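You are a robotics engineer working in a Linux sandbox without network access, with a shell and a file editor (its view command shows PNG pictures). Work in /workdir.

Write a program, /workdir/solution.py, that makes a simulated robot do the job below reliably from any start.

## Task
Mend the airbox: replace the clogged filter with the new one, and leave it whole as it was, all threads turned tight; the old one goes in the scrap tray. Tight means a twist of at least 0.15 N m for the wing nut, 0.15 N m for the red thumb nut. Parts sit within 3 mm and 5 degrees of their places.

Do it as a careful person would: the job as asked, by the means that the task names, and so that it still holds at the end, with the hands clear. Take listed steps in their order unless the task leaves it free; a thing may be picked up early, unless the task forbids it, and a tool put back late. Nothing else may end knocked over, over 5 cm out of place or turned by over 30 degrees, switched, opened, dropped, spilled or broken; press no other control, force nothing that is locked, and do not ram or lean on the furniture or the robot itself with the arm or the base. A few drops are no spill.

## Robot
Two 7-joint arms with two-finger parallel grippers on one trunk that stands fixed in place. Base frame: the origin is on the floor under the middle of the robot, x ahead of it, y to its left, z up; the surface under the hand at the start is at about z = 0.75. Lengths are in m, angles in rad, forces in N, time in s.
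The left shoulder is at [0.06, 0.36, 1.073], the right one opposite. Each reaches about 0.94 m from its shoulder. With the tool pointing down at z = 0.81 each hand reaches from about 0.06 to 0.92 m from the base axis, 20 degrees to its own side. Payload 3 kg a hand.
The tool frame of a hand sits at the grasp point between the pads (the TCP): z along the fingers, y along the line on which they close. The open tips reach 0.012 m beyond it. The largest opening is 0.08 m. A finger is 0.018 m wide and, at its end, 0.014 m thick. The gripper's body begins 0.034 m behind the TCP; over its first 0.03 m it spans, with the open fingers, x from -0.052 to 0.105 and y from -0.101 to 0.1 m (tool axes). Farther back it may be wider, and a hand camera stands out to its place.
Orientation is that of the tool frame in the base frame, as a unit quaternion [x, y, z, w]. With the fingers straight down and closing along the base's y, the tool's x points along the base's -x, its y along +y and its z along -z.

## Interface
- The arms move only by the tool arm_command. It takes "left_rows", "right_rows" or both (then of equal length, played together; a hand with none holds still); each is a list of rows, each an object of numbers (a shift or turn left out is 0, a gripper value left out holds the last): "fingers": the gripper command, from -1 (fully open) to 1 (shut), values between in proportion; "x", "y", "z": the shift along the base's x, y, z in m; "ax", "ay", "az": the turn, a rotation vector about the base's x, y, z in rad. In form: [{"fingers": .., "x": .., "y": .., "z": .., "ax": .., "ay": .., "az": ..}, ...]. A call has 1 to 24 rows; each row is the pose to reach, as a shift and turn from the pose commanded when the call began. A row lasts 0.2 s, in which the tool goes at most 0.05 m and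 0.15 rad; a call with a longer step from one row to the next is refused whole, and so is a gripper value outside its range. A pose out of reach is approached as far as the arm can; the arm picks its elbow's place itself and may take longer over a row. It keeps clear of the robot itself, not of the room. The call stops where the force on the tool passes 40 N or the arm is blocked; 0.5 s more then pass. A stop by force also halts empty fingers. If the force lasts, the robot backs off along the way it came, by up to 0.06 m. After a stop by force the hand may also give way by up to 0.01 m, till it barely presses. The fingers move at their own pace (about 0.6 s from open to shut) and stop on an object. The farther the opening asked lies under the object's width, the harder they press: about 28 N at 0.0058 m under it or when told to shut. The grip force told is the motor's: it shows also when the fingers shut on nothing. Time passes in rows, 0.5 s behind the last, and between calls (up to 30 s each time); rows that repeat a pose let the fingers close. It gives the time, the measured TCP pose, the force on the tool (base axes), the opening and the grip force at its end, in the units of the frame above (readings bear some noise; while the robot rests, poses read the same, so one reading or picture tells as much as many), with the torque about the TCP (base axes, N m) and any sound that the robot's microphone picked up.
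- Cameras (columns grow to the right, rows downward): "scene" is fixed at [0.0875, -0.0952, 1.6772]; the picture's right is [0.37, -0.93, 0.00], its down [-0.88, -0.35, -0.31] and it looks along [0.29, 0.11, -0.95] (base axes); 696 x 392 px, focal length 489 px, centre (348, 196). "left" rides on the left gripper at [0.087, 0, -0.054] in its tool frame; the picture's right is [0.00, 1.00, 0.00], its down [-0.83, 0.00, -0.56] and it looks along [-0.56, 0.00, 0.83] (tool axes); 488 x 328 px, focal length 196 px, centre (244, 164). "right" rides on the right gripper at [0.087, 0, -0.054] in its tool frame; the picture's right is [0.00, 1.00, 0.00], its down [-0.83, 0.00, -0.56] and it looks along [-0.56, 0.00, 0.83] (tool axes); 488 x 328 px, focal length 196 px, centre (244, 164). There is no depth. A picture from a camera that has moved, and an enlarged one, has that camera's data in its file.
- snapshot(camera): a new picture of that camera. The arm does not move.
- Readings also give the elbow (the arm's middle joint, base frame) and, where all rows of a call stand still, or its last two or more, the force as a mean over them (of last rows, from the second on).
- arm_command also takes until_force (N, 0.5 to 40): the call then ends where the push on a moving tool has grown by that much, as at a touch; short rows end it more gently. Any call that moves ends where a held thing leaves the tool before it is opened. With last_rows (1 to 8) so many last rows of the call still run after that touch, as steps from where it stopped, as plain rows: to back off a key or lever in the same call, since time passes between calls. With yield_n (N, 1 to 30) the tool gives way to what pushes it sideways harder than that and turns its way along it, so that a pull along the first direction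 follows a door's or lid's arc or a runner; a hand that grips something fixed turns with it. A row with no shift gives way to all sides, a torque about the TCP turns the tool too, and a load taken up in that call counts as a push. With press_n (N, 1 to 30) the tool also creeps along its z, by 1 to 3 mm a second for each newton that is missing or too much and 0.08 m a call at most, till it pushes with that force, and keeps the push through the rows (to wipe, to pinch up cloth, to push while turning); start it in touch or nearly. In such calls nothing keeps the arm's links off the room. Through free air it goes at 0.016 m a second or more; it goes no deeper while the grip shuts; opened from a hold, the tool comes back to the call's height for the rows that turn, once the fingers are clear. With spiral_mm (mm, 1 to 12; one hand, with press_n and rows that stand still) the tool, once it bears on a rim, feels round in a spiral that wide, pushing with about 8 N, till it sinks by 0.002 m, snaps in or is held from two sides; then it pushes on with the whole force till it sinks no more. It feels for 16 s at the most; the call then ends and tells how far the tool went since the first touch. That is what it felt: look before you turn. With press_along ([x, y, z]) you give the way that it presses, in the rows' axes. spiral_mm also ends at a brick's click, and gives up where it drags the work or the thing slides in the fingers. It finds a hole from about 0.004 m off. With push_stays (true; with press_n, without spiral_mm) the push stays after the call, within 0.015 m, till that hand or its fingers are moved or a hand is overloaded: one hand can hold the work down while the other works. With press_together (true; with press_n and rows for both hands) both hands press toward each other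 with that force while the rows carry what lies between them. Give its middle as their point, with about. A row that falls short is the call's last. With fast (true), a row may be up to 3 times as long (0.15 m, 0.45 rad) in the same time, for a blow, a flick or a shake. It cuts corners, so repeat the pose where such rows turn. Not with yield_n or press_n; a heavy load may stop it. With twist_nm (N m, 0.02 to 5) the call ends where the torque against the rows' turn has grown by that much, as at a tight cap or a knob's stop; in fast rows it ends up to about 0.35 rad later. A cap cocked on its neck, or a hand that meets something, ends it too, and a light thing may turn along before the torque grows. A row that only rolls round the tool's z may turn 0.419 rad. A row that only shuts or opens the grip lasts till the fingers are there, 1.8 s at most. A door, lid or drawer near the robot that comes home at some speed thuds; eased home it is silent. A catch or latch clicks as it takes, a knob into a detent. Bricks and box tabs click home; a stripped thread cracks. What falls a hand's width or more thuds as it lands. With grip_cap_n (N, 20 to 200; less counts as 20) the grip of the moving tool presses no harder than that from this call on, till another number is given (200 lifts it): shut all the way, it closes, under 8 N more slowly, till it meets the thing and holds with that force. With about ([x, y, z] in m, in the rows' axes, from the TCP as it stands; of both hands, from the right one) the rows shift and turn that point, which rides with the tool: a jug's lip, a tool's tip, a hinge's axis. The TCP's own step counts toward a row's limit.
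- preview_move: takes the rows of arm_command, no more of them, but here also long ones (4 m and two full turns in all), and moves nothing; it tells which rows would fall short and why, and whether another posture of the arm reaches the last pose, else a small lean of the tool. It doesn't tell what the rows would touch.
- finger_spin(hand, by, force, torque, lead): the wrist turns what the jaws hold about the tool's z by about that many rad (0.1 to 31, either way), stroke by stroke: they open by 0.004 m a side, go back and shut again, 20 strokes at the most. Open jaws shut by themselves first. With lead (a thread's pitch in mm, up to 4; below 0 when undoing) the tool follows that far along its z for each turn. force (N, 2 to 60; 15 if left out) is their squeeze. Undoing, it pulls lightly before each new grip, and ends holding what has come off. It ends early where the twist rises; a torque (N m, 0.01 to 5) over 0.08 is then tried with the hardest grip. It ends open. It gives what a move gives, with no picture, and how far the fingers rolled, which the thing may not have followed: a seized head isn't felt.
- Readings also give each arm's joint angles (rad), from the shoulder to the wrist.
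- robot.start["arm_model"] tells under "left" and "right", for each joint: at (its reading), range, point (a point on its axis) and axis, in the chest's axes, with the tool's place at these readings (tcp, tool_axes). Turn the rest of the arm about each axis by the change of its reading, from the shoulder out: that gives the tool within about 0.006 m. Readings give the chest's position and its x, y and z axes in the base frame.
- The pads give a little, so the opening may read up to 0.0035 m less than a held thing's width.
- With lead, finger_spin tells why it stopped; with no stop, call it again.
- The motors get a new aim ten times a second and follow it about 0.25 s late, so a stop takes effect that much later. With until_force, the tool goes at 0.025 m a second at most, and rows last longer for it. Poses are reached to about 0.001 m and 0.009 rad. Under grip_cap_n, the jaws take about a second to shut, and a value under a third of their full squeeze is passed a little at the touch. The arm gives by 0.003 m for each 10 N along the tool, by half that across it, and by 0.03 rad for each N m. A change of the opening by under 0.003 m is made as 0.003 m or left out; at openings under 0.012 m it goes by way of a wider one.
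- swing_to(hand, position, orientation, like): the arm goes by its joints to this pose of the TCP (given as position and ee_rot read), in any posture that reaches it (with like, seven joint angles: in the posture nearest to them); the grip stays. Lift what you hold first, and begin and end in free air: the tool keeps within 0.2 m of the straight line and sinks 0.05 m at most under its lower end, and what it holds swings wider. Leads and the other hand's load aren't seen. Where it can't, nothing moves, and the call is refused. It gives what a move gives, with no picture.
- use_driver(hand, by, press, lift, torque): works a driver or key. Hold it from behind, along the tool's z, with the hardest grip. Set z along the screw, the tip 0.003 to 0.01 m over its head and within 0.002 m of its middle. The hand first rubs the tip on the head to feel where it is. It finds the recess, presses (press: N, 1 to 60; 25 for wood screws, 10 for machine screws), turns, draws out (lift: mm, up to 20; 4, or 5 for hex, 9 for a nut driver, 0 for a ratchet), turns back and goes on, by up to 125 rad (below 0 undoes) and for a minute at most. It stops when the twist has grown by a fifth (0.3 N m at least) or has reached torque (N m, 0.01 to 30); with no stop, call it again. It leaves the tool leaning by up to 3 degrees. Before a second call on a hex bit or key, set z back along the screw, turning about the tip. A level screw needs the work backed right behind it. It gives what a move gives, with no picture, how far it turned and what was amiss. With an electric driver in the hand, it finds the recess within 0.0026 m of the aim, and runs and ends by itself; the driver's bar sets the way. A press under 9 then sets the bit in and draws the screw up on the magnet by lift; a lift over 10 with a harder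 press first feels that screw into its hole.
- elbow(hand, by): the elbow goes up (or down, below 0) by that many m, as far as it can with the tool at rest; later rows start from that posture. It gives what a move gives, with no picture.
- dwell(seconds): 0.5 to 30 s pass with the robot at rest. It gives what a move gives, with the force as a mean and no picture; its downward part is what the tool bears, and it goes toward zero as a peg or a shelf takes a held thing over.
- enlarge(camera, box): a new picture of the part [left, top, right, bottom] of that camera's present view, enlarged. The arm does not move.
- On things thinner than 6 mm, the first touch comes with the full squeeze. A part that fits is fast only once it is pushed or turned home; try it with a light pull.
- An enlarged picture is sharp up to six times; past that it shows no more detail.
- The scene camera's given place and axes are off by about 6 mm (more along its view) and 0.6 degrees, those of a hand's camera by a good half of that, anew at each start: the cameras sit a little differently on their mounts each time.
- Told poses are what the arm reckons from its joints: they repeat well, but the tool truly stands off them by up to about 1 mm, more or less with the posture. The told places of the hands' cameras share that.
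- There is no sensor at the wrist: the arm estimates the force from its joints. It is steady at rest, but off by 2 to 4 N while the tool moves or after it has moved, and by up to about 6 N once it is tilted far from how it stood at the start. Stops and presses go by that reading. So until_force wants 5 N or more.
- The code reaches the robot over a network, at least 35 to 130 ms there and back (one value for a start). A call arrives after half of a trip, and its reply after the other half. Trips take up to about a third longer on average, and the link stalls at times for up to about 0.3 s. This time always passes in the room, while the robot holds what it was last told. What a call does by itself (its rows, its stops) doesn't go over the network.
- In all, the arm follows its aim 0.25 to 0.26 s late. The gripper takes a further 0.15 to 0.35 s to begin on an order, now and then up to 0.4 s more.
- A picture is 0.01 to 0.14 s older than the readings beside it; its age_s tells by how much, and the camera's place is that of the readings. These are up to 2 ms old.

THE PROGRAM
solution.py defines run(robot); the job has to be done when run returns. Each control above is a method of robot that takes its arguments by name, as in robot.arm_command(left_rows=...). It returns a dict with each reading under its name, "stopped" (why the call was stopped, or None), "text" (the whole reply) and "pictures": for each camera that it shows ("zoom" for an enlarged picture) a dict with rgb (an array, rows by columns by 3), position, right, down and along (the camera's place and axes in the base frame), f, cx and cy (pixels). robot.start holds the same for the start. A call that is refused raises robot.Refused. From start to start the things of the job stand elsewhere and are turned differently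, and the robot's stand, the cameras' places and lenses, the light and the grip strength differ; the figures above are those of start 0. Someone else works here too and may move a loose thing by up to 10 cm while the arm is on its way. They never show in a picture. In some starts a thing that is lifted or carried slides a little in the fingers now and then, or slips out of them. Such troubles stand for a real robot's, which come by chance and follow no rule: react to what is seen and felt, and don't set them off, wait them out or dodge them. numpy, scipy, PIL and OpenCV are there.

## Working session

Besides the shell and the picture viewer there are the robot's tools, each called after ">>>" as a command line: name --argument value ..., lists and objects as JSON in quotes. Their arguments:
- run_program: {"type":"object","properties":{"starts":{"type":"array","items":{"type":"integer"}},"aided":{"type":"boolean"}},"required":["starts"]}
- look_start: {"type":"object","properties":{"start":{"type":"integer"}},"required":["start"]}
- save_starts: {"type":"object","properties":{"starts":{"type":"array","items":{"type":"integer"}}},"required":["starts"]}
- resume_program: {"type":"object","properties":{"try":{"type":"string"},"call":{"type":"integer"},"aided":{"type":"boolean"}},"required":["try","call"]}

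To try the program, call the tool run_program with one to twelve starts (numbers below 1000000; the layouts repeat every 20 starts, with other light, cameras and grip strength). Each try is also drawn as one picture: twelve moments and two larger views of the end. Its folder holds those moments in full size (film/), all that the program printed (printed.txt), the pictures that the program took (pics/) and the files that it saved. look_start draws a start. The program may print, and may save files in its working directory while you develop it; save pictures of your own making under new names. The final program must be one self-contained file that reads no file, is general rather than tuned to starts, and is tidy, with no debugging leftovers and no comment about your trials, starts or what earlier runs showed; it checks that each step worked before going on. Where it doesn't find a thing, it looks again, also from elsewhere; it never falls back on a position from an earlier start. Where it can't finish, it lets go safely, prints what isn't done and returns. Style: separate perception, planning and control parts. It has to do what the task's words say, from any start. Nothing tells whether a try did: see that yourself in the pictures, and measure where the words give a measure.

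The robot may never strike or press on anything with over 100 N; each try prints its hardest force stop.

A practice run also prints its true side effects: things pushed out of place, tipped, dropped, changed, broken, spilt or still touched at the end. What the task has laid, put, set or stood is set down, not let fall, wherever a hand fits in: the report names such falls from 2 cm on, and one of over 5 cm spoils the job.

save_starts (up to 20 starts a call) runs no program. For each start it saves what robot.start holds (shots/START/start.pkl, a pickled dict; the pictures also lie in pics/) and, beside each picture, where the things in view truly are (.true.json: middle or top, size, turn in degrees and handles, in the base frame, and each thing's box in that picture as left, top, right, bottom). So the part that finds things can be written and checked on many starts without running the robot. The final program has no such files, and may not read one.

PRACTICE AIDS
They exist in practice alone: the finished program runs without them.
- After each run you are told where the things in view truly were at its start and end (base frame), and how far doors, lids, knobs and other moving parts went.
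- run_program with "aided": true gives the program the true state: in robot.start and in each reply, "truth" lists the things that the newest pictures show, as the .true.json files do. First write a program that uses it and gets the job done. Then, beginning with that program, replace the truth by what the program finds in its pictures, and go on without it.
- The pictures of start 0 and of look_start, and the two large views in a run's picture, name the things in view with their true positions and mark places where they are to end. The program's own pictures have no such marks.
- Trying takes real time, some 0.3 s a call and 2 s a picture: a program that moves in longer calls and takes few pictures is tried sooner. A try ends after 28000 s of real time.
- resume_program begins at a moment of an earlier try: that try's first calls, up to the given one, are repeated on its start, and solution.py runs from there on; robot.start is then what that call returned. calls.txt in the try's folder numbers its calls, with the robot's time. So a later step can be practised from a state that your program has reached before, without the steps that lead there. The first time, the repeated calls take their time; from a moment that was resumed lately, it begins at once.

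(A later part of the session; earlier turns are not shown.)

```bash
cd /workdir && cat src/4_planning.py
```

```text
# ----------------------------------------------------------------------------
# Planning. A place of the hand is (x, y, z, yaw, pitch).
# ----------------------------------------------------------------------------

SHOULDER = np.array([0.06, -0.36])
WRIST = 0.207  # behind the TCP
REACH = (0.275, 0.79)  # of the wrist from the shoulder, seen from above
EASY_REACH = (0.335, 0.75)
LAST_JOINT = (-3.45, 1.9)
LEANS = (-0.58, 0.88)  # the pitches at which the hand clears a flat top that its fingertips touch
CAMERA = np.array([0.087, 0, -0.054])  # in the tool frame
HOVER = 0.045
# The motorbike's crash bar, from the bench's front left corner; heights are over the bench.
CRASH_BAR = np.array([(0.45, -0.71, 0.195), (0.38, -0.745, 0.196), (0.335, -0.81, 0.22), (0.26, -0.86, 0.26),
                      (0.195, -0.91, 0.32), (0.167, -0.90, 0.41), (0.175, -0.886, 0.48), (0.217, -0.877, 0.53),
                      (0.29, -0.87, 0.555), (0.49, -0.85, 0.55)])


class Thing:
    """Something on the bench, and where it was last seen. The hand keeps clear of its bulk."""

    def __init__(self, name, model, bulk=None):
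        self.name, self.model, self.bulk = name, model, bulk or model.solids
        self.pose = None

    def distance(self, points, pose=None):
        local = (pose or self.pose).local(points)
        return np.min([solid.distance(local) for solid in self.bulk], axis=0)

    @property
    def middle(self):
        return self.pose.apply(self.model.middle)


class Part(Thing):
    """A thing that has a seat in the housing. With the TCP grip_z over its underside, the jaws go from ready to width."""

    def __init__(self, name, model, seat, grip_z, ready, width):
        super().__init__(name, model)
        self.seat, self.grip_z, self.ready, self.width = seat, grip_z, ready, width

    @property
    def spread(self):
        """Is it held from inside?"""
        return self.ready < self.width

    def usual_hold(self):
        """Its pose in the tool frame when it is taken just right."""
        return Pose((0, 0, self.grip_z), DOWN)


class Slope:
    """The leaflet's leaning face, and all behind it."""

    @staticmethod
    def distance(q):
        ahead = -0.818 * (q[..., 0] + 0.094) + 0.575 * q[..., 2]
        return corner_distance(np.stack([ahead, np.abs(q[..., 1]) - 0.21, q[..., 2] - 0.265], -1))


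class World:
    """All that is known about the bench: what stands where, what is in the box and what is in the hand."""

    def __init__(self):
        self.corner = None
        studs = [Cylinder(0.005, 0, top, (0, y)) for y, top in ((-STUD_Y, SIDE_STUD_TOP), (0, MIDDLE_STUD_TOP), (STUD_Y, SIDE_STUD_TOP))]
        self.housing = Thing("housing", housing_model(),
                             [Box((-0.072, -0.105, 0), (0.072, 0.105, RIM)), Box((-0.098, -0.08, 0), (0.098, 0.08, 0.055))] + studs)
        self.tray = Thing("scrap tray", tray_model())
        self.leaflet = Thing("leaflet", leaflet_model(), [Slope()])
        self.cover = Part("cover", cover_model(), (0, 0, RIM), 0.02, 0.074, 0.054)
        self.thumb_nuts = [Part(f"{side} thumb nut", thumb_nut_model(), (0, y, 0.074), 0.016, 0.036, 0.023)
                           for side, y in (("right", -STUD_Y), ("left", STUD_Y))]
        self.wing_nut = Part("wing nut", wing_nut_model(), (0, 0, 0.077), 0.0155, 0.046, 0.0333)
        self.plate = Part("end plate", plate_model(), (0, 0, 0.062), 0.017, 0.044, 0.0253)
        self.old_filter = Part("clogged filter", filter_model(), (0, 0, 0.004), 0.059, 0.011, 0.021)
        self.new_filter = Part("new filter", filter_model("yellow"), (0, 0, 0.004), 0.059, 0.011, 0.021)
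        self.nuts = [*self.thumb_nuts, self.wing_nut]
        self.parts = [*self.nuts, self.cover, self.plate, self.old_filter, self.new_filter]
        self.inside = []
        self.held = self.hold = None

    @property
    def box(self):
        """What tells the box's place: the cover while it is on, else the housing."""
        return self.cover if self.cover in self.inside else self.housing

    def obstacles(self, but=None):
        """(thing, pose) of all that stands somewhere."""
        return [(thing, thing.pose) for thing in [self.housing, self.tray, self.leaflet] + self.parts
                if thing.pose is not None and thing is not but]

    def crash_bar(self):
        return self.corner.apply(np.vstack([np.linspace(a, b, 3) for a, b in zip(CRASH_BAR, CRASH_BAR[1:])]))

    def seat(self, part):
        return self.housing.pose * Pose(part.seat)

    def stud_tip(self, part):
        """The tip of the stud that the part goes onto; for the cover, the point between two of them."""
        side = part is self.cover or part in self.thumb_nuts
        return np.r_[self.seat(part).p[:2], BENCH + (SIDE_STUD_TOP if side else MIDDLE_STUD_TOP)]

    def on_its_stud(self, part):
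        slack = 0.022 if part.spread else 0.004
        tip = self.stud_tip(part)
        return part.pose.tilt < 0.2 and np.linalg.norm((part.pose.p - tip)[:2]) < slack and part.pose.p[2] < tip[2]

    def first_hit(self, eye, target, but):
        """The first point on the way from the eye to the target that lies on a thing, and that thing; else the target and None."""
        points = np.linspace(eye, target, 150)
        touches = [(thing.distance(points, pose) < 0.002, thing) for thing, pose in self.obstacles(but)]
        k, thing = min(((touch.argmax(), thing) for touch, thing in touches if touch.any()), key=lambda hit: hit[0], default=(-1, None))
        return points[k], thing

    def has_room_for(self, part, point):
        """Could the part's middle be at the point: on the bench, and in no other part?"""
        x, y, z = self.corner.local(point)
        return x > -0.02 and y < 0.02 and z > -0.01 and all(
            thing.distance(point, pose) > 0 and np.linalg.norm(thing.middle - point) > 0.3 * thing.model.height
            for thing, pose in self.obstacles(part) if thing is not self.housing)

    def put_inside(self, part, pose=None):
        part.pose = pose or self.seat(part)
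        self.inside.append(part)

    def update(self, thing, pose):
        """Note where a thing stands. The housing and the parts in it go together."""
        if thing is self.housing or thing is self.box:
            housing = Pose.level(*pose.p[:2], BENCH, self.housing.pose.yaw + wrap(pose.yaw - self.housing.pose.yaw, np.pi))
            for part in self.inside:
                part.pose = housing * self.housing.pose.inverse() * part.pose
            self.housing.pose = housing
        if thing is not self.housing:
            thing.pose = pose

    def take(self, part, hold):
        """The part is in the fingers from now on, at the pose hold in the tool frame."""
        self.held, self.hold, part.pose = part, hold, None
        if part in self.inside:
            self.inside.remove(part)


def hand_axes(places):
    return Rotation.from_euler("ZY", places[..., 3:]).as_matrix() @ DOWN


def raised(places, height):
    return np.asarray(places, float) + (0, 0, height, 0, 0)


def backed(places, distance):
    """The places moved back along the fingers."""
    return np.concatenate([places[..., :3] - distance * hand_axes(places)[..., 2], places[..., 3:]], -1)


def tip_depth(pitch):
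    """How far the fingertips reach under the TCP."""
    return 0.012 * np.cos(pitch) + 0.009 * np.abs(np.sin(pitch))


def upright_pitch(hold):
    """The hand's pitch at which a part in that hold stands upright."""
    axis = DOWN @ hold.R[:, 2]
    return -np.arctan2(axis[0], axis[2])


def hand_balls(opening, load=None, hold=None):
    """Balls (tool frame: x, y, z, radius) that fill the hand, the wrist and the points of a load."""
    balls = [(x, side * (opening / 2 + out), z, radius) for side in (-1, 1) for x in (-0.003, 0.003)
             for out, z, radius in ((0.007, 0.005, 0.0075), (0.01, -0.008, 0.01), (0.016, -0.022, 0.012))]
    across = (-0.1, -0.066, -0.033, 0, 0.033, 0.066, 0.1)
    balls += [(x, y, z, 0.0) for y in across for x, z in ((-0.033, -0.034), (0, -0.034), (0.033, -0.034), (-0.053, -0.048), (-0.053, -0.085), (0.04, -0.085))]
    balls += [(x, y, z, 0.0) for y in (-0.022, 0.022) for x, z in ((0.062, -0.039), (0.09, -0.044), (0.105, -0.058), (0.105, -0.085))]
    balls += [(0, 0, z, radius) for z, radius in ((-0.14, 0.085), (-0.2, 0.07), (-0.26, 0.075), (-0.33, 0.075))]
    if load is not None:
        low, high = load.model.hull.min(0), load.model.hull.max(0)
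        xs, ys = (np.linspace(a, b, int((b - a) / 0.025) + 2) for a, b in zip(low[:2], high[:2]))
        points = np.array([(x, y, 0) for x in xs for y in ys])
        points[:, :2] *= np.minimum(1, load.model.radius / (np.linalg.norm(points, axis=1) + 1e-9))[:, None]
        balls += [(*p, 0.0) for p in (hold or load.usual_hold()).apply(points)]
    return np.array(balls)


def wrist_from_shoulder(places):
    return backed(places, WRIST)[..., :2] - SHOULDER


def within_reach(places):
    """Can the arm stand at each place without stretching out, folding up, flipping its wrist or rolling to a limit?"""
    way, fingers = wrist_from_shoulder(places), hand_axes(places)[:, :2, 2]
    radius = np.linalg.norm(way, axis=1)
    outward = (fingers * way).sum(1) / radius
    leftward = (fingers[:, 1] * way[:, 0] - fingers[:, 0] * way[:, 1]) / radius
    bend = 0.15 + 1.3 * (radius - REACH[0]) - outward
    roll = np.arctan2(way[:, 1], way[:, 0]) - places[:, 3]
    rolls = np.array([roll, roll - np.arctan2(leftward, bend)])
    return (radius > REACH[0]) & (radius < REACH[1]) & (bend > 0) & (rolls.min(0) > LAST_JOINT[0]) & (rolls.max(0) < LAST_JOINT[1])


def clearance(world, obstacles, balls, places):
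    """The least gap between the hand at each place and anything that it must not touch; -1 out of reach."""
    gaps = np.full(len(places), -1.0)
    reached = within_reach(places) if len(places) else []
    if not np.any(reached):
        return gaps
    points = places[reached, None, :3] + balls[:, :3] @ hand_axes(places[reached]).transpose(0, 2, 1)
    body = balls[:, 2] < -0.03
    near = np.where(body, 3 * (points[..., 2] - BENCH), 1.0)
    for thing, pose in obstacles:
        close = np.linalg.norm(places[reached, :2] - pose.p[:2], axis=1) < thing.model.radius + 0.22
        near[close] = np.minimum(near[close], thing.distance(points[close], pose))
    near[:, body] = np.minimum(near[:, body], cKDTree(world.crash_bar()).query(points[:, body])[0] - 0.026)
    gaps[reached] = (near - balls[:, 3]).min(1)
    return gaps


def least_clearance(world, obstacles, balls, stages):
    """For each of several ways, the least clearance at its stages; stages[k] holds the k-th place of every way."""
    gaps = clearance(world, obstacles, balls, stages[0])
    for places in stages[1:]:
        free = gaps > 0
        gaps[free] = np.minimum(gaps[free], clearance(world, obstacles, balls, places[free]))
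    return gaps


def along(corners):
    """Close-set places on the lines through the corners."""
    return np.vstack([np.linspace(a, b, int(max(np.linalg.norm((b - a)[:3]) / 0.012, np.abs(b - a)[3:].max() / 0.12)) + 2)
                      for a, b in zip(corners, corners[1:])])


def route(world, obstacles, balls, start, goal, margin=0.015):
    """Places from start to goal, as low as is safe: up, across and down. None if there is no way."""
    start, goal = np.array(start, float), np.array(goal, float)
    across = np.array([start[1] - goal[1], goal[0] - start[0], 0, 0, 0])
    across /= np.linalg.norm(across) + 1e-9
    heights = np.arange(max(start[2], goal[2]), max(start[2], goal[2], BENCH + 0.27) + 0.001, 0.012)
    for end in (start, goal):
        gaps = clearance(world, obstacles, balls, np.array([np.r_[end[:2], z, end[3:]] for z in heights]).reshape(-1, 5))
        blocked = (gaps < 0) & (np.cumsum(gaps >= 0) > 0 if end is start else True)
        heights = heights[np.cumsum(blocked) == 0]
    leaning = abs(start[4]) + abs(goal[4]) > 0.15 or abs(start[3] - goal[3]) > 1
    options = [(z + 0.7 * abs(bend) + 0.03 * abs(turned - 0.5), z, bend, turned) for z in heights
               for bend in (0, -0.04, 0.04, -0.08, 0.08, -0.14, 0.14) for turned in ((0.5, 0, 1) if leaning else (0.5,))]
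    best = (-np.inf, None)
    for _, z, bend, turned in sorted(options):
        middle = np.r_[((start + goal) / 2 + bend * across)[:3], (start + turned * (goal - start))[3:]]
        corners = [np.r_[c[:2], z, c[3:]] for c in ([start, goal] if bend == 0 and turned == 0.5 else [start, middle, goal])]
        gap = clearance(world, obstacles, balls, along(corners)[1:]).min()
        if gap >= margin:
            return corners + [goal]
        best = max(best, (gap - 0.001 * abs(bend) - 0.001 * z, corners + [goal]), key=lambda b: b[0])
    return best[1] if best[0] > 0.001 else None


def free_air(world):
    """A high place before the box at which the upper arm leans well back."""
    way = world.housing.pose.p[:2] - SHOULDER
    return np.r_[SHOULDER + 0.39 * way / np.linalg.norm(way), BENCH + 0.24, 0, 0]


def grip_place(part, yaw, pitch):
    """The hand's place round the part, with the fingertips clear of what it lies on."""
    point = part.pose.apply(part.grip_z * UP)
    return np.r_[point[:2], max(point[2], part.model.lowest(part.pose) + tip_depth(pitch) + 0.0015), yaw, pitch]


def grip_yaws(world, part):
    """The yaws at which the fingers close square to the part's axis and suit its shape."""
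    x, y, axis = part.pose.R.T
    if part is world.wing_nut:
        lines = [v for v in (y, x) if abs(v[2]) < 0.72]
    elif np.hypot(*axis[:2]) > 0.06:
        lines = [np.cross(UP, axis)]
    else:
        return part.pose.yaw + np.arange(-18, 19) * np.pi / 6
    return [np.arctan2(-v[0], v[1]) + k * np.pi for v in lines for k in range(-1, 3)]


def plan_grips(world, part, failed=()):
    """The hand's places for taking the part, with their clearances, best first.

    Best is a grip that holds the part upright under an upright hand; next best one from which it can be stood up.
    """
    if part in world.inside:
        yaw = 0.5 + wrap(part.pose.yaw - 0.5, np.pi) if part is world.wing_nut else world.housing.pose.yaw
        return [(grip_place(part, yaw, 0.0), 0.0)]
    places, costs = [], []
    for yaw in grip_yaws(world, part):
        axis = turn(-yaw * UP) @ part.pose.R[:, 2]
        tilt = np.arctan2(axis[0], axis[2])
        for pitch in {0.0, -0.2, 0.2, -0.4, 0.4, 0.6, 0.75, *LEANS, -0.8, 1.1, 1.3, round(float(np.clip(tilt, -0.8, 1.3)), 2)}:
            lean = wrap(pitch - tilt)
            left_over = abs(lean - np.clip(lean, *LEANS))
            if abs(lean) < 0.3 if part.spread else left_over == 0 or part in world.nuts:
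                twisted = wrap(yaw - part.pose.yaw, np.pi if part is world.wing_nut else 2 * np.pi)
                places.append(grip_place(part, yaw, pitch))
                costs.append(0.3 * abs(lean) + left_over + 0.002 * abs(yaw) + 0.1 * (bool(part.model.symmetry) and abs(twisted) > 0.3))
    places = np.array(places).reshape(-1, 5)
    stages = [raised(places, 0.004), backed(places, 0.025), backed(places, HOVER)]
    gaps = least_clearance(world, world.obstacles(but=part), hand_balls(part.ready), stages)
    cramped = np.maximum(0.31 - np.linalg.norm(wrist_from_shoulder(places), axis=1), 0)
    costs = np.array(costs) - np.minimum(gaps, 0.03) + 30 * np.maximum(0.006 - gaps, 0) + 2 * cramped
    for place in failed:
        costs += 0.3 * (np.abs(places - place)[:, 3:].max(1) < 0.15)
    return [(places[k], gaps[k]) for k in np.argsort(costs) if gaps[k] > 0.001]


def stands_free(world, part):
    """Does the part stand upright on the bench, where an upright hand gets at it?"""
    grips = plan_grips(world, part)
    return part.pose.tilt < 0.05 and abs(part.pose.p[2] - BENCH) < 0.002 and bool(grips) and grips[0][0][4] == 0 and grips[0][1] > 0.008


def setting_place(part, hold, point, yaw):
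    """The hand's place that sets the held part on the point, as upright as the hand can lean."""
    pitch = np.clip(upright_pitch(hold), *LEANS)
    pitch *= abs(pitch) > 0.025
    pose = hand_pose((0, 0, 0), yaw, pitch) * hold
    return np.r_[point[:2] - pose.p[:2], point[2] + max(-part.model.lowest(pose), tip_depth(pitch)), yaw, pitch]


def parking_places(world, part, hold):
    """Hand places that would set the part on the bench within easy reach, and the part's gaps to the bench's edges."""
    height, _, pitch = setting_place(part, hold, np.zeros(3), 0.0)[2:]
    twist = (hand_pose((0, 0, 0), 0, pitch) * hold).yaw
    places = np.array([(x, y, height, yaw) for x in np.arange(0.035, 0.38, 0.015) for y in np.arange(-0.9, -0.03, 0.015)
                       for yaw in np.arange(-3, 6, 0.5 if part is world.cover else 1) * np.pi / 6])
    c, s = np.abs(np.cos(places[:, 3] + twist)), np.abs(np.sin(places[:, 3] + twist))
    half_x, half_y = np.abs(part.model.hull[:, :2]).max(0)
    edge_gap = np.minimum(places[:, 0] - np.minimum(c * half_x + s * half_y, part.model.radius),
                          -places[:, 1] - np.minimum(s * half_x + c * half_y, part.model.radius))
    places = np.c_[world.corner.apply(places[:, :3]), places[:, 3] + world.corner.yaw, np.full(len(places), pitch)]
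    radius = np.linalg.norm(places[:, :2] - SHOULDER, axis=1)
    keep = (edge_gap > -0.005) & (radius > EASY_REACH[0]) & (radius < EASY_REACH[1]) & within_reach(places)
    return places[keep], edge_gap[keep], twist


def plan_parking(world, avoid=()):
    """A free spot on the bench for the held part that leaves room for larger parts still to come: the hand's place, or None."""
    box, taken = world.housing.pose, []
    to_come = [p for p in (world.cover, world.plate) if p.model.radius > world.held.model.radius and (p in world.inside or p.pose is None)]
    for part in to_come * (world.new_filter not in world.inside) + [world.held]:
        hold = world.hold if part is world.held else part.usual_hold()
        places, edge_gap, twist = parking_places(world, part, hold)
        obstacles = world.obstacles() + taken
        spots = np.c_[places[:, :2], np.full(len(places), BENCH + 0.002)]
        room = np.min([thing.distance(spots, pose) for thing, pose in obstacles], axis=0)
        keep = (room > np.abs(part.model.hull[:, :2]).max(0).min() + 0.006) & (np.abs(world.tray.pose.local(spots)).max(1) > 0.06)
        for spot in avoid:
            keep &= np.linalg.norm(places[:, :2] - spot[:2], axis=1) > 0.07
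        places, edge_gap = places[keep], edge_gap[keep]
        balls = hand_balls(part.ready, part, hold)
        gap = least_clearance(world, obstacles, balls, [raised(places, height) for height in (0.002, 0.055, 0.11)])
        way = places[:, :2] - SHOULDER
        bar_gap = cKDTree(world.crash_bar()[:, :2]).query(places[:, :2])[0]
        wanted_edge_gap = 0.02 if part is world.cover else 0.11 - part.model.radius
        cost = (0.4 * np.linalg.norm(places[:, :2] - box.p[:2], axis=1) + 400 * np.maximum(0.035 - gap, 0) ** 2
                + 40 * np.maximum(wanted_edge_gap - edge_gap, 0) ** 2 + 10 * np.maximum(0.2 - bar_gap, 0) ** 2
                + 0.015 * np.abs(wrap(places[:, 3] + twist * (part is world.cover)))
                + 0.2 * np.abs(places[:, 4] * np.cos(places[:, 3] - np.arctan2(way[:, 1], way[:, 0]))))
        for k in [k for k in np.argsort(cost) if gap[k] > 0.006][:120:6]:
            if route(world, obstacles, balls, free_air(world), raised(places[k], HOVER)):
                if part is world.held:
                    return places[k]
                taken.append((part, Pose.level(*places[k, :2], BENCH, places[k, 3])))
                break
    return None


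def plan_lookouts(world, thing, point, heights):
    """Clear hand places from which the camera looks down on the point, from well apart, best first."""
    places = np.array([(point[0] + (0.087 - ahead) * np.cos(yaw), point[1] + (0.087 - ahead) * np.sin(yaw), point[2] + height, yaw, 0.3)
                       for yaw in np.arange(-3, 7) * np.pi / 6 for height in heights for ahead in height * np.array([0, 0.45, 0.9])])
    gaps = clearance(world, world.obstacles(), hand_balls(0.05), places)
    eyes = places[:, :3] + hand_axes(places) @ CAMERA
    hidden = [np.linalg.norm(world.first_hit(eye, point, thing)[0] - point) for eye in eyes]
    cost = (np.linalg.norm(places[:, :3] - point, axis=1) / 2 + 0.01 * np.abs(places[:, 3]) - 2 * np.minimum(gaps, 0.03)
            + 3 * np.array(hidden))
    chosen = []
    for k in np.argsort(cost):
        if gaps[k] > 0.012 and all(np.linalg.norm((eyes[k] - eyes[j])[:2]) > 0.5 * heights[0] for j in chosen):
            chosen.append(k)
    return list(places[chosen])


def plan_search(world, thing):
    """Hand places from which to look for a lost thing: round its last place, then all over the bench."""
    last = np.r_[thing.pose.p[:2], BENCH + 0.02]
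    middles = world.corner.apply([(x, y, 0.02) for x in (0.08, 0.28) for y in (-0.08, -0.3, -0.52, -0.74, -0.95)])
    yield from plan_lookouts(world, thing, last, (0.2, 0.25))[:3]
    for middle in sorted(middles, key=lambda m: np.linalg.norm(m - last)):
        yield from plan_lookouts(world, thing, middle, (0.2, 0.25))[:1]
```

```bash
cd /workdir && cat src/5_control.py
```

```text
# ----------------------------------------------------------------------------
# Control
# ----------------------------------------------------------------------------

FULL_OPENING = 0.08
ROLL_ROW = 0.405
WRIST_MIDDLE = -0.785
GIVE = 0.0003  # metres that the arm gives for each newton along the tool
ROLL_GIVE = 0.03  # radians that it gives for each newton metre


class Failure(Exception):
    """The job cannot go on."""


class Blocked(Failure):
    """There is no way to where the hand should go."""

    def __str__(self):
        return "no safe way for the hand"


class Slipped(Exception):
    """The held part has left the fingers."""


def steps(start, end, most):
    """Even steps from start (left out) to end."""
    return np.linspace(start, end, int(np.ceil(abs(end - start) / most)) + 1)[1:].tolist()


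def finger_command(opening):
    return float(np.clip(1 - 2 * opening / FULL_OPENING, -1, 1))


class Arm:
    """One arm, with its last readings and the pose that it is commanded to (aim, aim_yaw)."""

    def __init__(self, robot, side):
        self.robot, self.side = robot, side
        self.read(robot.start)
        self.aim, self.aim_yaw = self.pose, self.yaw

    def read(self, reply):
        def value(name):
            return np.array(reply[f"{self.side}_{name}"], float)

        self.pose = Pose(value("position"), Rotation.from_quat(value("ee_rot")).as_matrix())
        self.push, self.twist = value("contact_force")[2], value("moment")[2]
        self.opening, self.squeeze = float(value("grip_width")), float(value("grip_force"))
        self.stopped = reply.get("stopped")
        self.joints = q = value("joint angles")
        rough = (q[0] + q[2] - q[4] - q[6]) * (1 if self.side == "right" else -1)
        self.yaw = rough + wrap(self.pose.yaw - rough)
        self.middle_yaw = self.yaw + q[6] - WRIST_MIDDLE

    @property
    def place(self):
        """The aim as (x, y, z, yaw, pitch)."""
        pitch = pitch_of(self.aim)
        return np.r_[self.aim.p, self.aim_yaw, pitch * (abs(pitch) > 0.02)]

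    def command(self, rows, goal, goal_yaw, **options):
        """Play the rows. True if they ran to their end."""
        self.read(self.robot.arm_command(**{f"{self.side}_rows": rows}, **options))
        self.aim, self.aim_yaw = goal, goal_yaw
        short = np.linalg.norm(self.pose.p - goal.p) > 0.012 or abs(self.yaw - goal_yaw) > 0.1
        if self.stopped or short:
            self.aim, self.aim_yaw = self.pose, self.yaw
        return not (self.stopped or short)

    def wait(self, seconds):
        self.read(self.robot.dwell(seconds=seconds))

    def trust_readings(self):
        """In free air the hand stands at its aim: drop an aim that has strayed from the readings."""
        if np.abs(self.pose.p - self.aim.p).max() > 0.0013:
            self.aim, self.aim_yaw = self.pose, self.yaw

    def move(self, goal, step=0.035, **options):
        """Go straight to the place, in rows of at most step metres. True if nothing stopped the hand."""
        start, goal = self.place, np.asarray(goal, float)
        count = int(np.ceil(max(np.linalg.norm((goal - start)[:3]) / step, np.abs(goal - start)[3:].sum() / 0.135, 1)))
        places = np.linspace(start, goal, count + 1)[1:]
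        for first in range(0, count, 20):
            rows = []
            for place in places[first:first + 20]:
                pose = hand_pose(place[:3], *place[3:])
                values = np.r_[pose.p - self.aim.p, turn_vector(pose.R @ self.aim.R.T)]
                rows.append(dict(zip(("x", "y", "z", "ax", "ay", "az"), values.tolist())))
            if not self.command(rows, pose, place[3], **options):
                return False
        return True

    def settle_on(self, goal, **options):
        """Like move, but it makes up for how far the hand now stands beside its aim."""
        return self.move(goal + np.r_[np.clip(self.aim.p - self.pose.p, -0.0015, 0.0015), 0, 0], **options)

    def rise(self, height, step=0.015, **options):
        return self.move(raised(self.place, height), step, **options)

    def roll(self, yaw):
        """Turn the hand about the upright through the TCP."""
        if self.place[4]:
            return self.move(np.r_[self.place[:3], yaw, self.place[4]])
        angle = yaw - self.aim_yaw
        rows = [{"az": a} for a in steps(0, angle, ROLL_ROW)]
        return abs(angle) < 1e-3 or self.command(rows, self.aim.moved(spin=(0, 0, angle)), yaw)

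    @property
    def askew(self):
        """Has the upper arm wandered round its own axis? That costs reach."""
        return abs(self.joints[2]) > 0.5

    def straighten(self):
        """Go back to the posture with the elbow over the line from shoulder to hand. The hand strays a little on the way."""
        bearing = np.arctan2(*(self.aim.p[:2] - SHOULDER)[::-1])
        like = [bearing, 0, 0, self.joints[3], 0, self.joints[5], bearing - self.aim_yaw]
        try:
            self.read(self.robot.swing_to(hand=self.side, position=self.aim.p.tolist(), like=np.array(like).tolist(),
                                          orientation=Rotation.from_matrix(self.aim.R).as_quat().tolist()))
        except self.robot.Refused:
            return
        self.aim, self.aim_yaw = self.pose, self.yaw

    def grip(self, opening):
        self.command([{"fingers": finger_command(opening)}], self.aim, self.aim_yaw)

    def regrip(self, opening, position, yaw, sweep=0.0):
        """Open, go to the position and roll to the yaw, shut, and then roll by the sweep, all in one call."""
        shift = dict(zip("xyz", (position - self.aim.p).tolist()))
        back = yaw - self.aim_yaw
        rows = [{"fingers": finger_command(opening)}, shift]
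        rows += [{**shift, "az": a} for a in steps(0, back, ROLL_ROW)]
        rows += [{**shift, "az": back, "fingers": 1}]
        rows += [{**shift, "az": a} for a in steps(back, back + sweep, ROLL_ROW)]
        return self.command(rows, Pose(position, turn((0, 0, back + sweep)) @ self.aim.R), yaw + sweep)

    def twist_through(self, angles, sink=0.0):
        """Roll through the angles with the aim lowered by sink, so that the hand leans on the work."""
        return self.command([{"az": a, "z": -sink} for a in angles], self.aim.moved(-sink * UP, (0, 0, angles[-1])),
                            self.aim_yaw + angles[-1])

    def ease_off(self):
        """Stop leaning on the work."""
        self.twist_through([0.0], self.aim.p[2] - self.pose.p[2])

    def felt_twist(self):
        """The torque against a clockwise roll, but for an offset: from its reading and from how far the wrist lags."""
        return (self.twist + 2 * (self.yaw - self.aim_yaw) / ROLL_GIVE) / 3

    def feel_in(self):
        """Feel round with what the hand holds, which bears on a rim, until it sinks in."""
        self.command([{}, {}], self.aim, self.aim_yaw, press_n=8, spiral_mm=3)
        self.aim, self.aim_yaw = self.pose, self.yaw


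class Pilot:
    """Moves the working hand clear of all that is known, and watches over what it holds."""

    def __init__(self, arm, world):
        self.arm, self.world = arm, world

    def grips(self, part):
        return abs(self.arm.opening - part.width) < 0.0035 and (part.spread or self.arm.squeeze > 10)

    def checked(self, went):
        """Pass on how a move ended, unless the held part is gone."""
        part = self.world.held
        if part and not self.grips(part):
            self.arm.wait(1.5)
            if not self.grips(part):
                raise Slipped
        return went

    def follow(self, way):
        arm = self.arm
        for place in way:
            if np.linalg.norm(place[:3] - arm.aim.p) < 0.01 and abs(place[3] - arm.aim_yaw) > 0.5:
                if not self.checked(arm.roll(place[3])):
                    return False
            if np.abs(place - arm.place).max() > 0.001:
                if not self.checked(arm.move(place, step=0.03)):
                    return False
                arm.trust_readings()
        return True

    def try_travel(self, goal):
        """Go to the place over or round all that is known. False if there is no way."""
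        arm, world = self.arm, self.world
        for margin in (0.015, 0.03, 0.05):
            way = route(world, world.obstacles(), hand_balls(arm.opening, world.held, world.hold), arm.place, goal, margin)
            if way is None:
                return False
            if self.follow(way):
                return True
        return False

    def start_afresh(self):
        """Go high over the box and straighten the arm there."""
        if not self.try_travel(self.world.over_box()):
            self.checked(self.arm.rise(0.03))
            self.try_travel(self.world.over_box())
        if self.arm.pose.p[2] > BENCH + 0.2:
            self.arm.straighten()
            note("straightened", self.arm.joints)

    def travel(self, goal):
        if not self.try_travel(goal):
            self.start_afresh()
            if not self.try_travel(goal):
                raise Blocked
```

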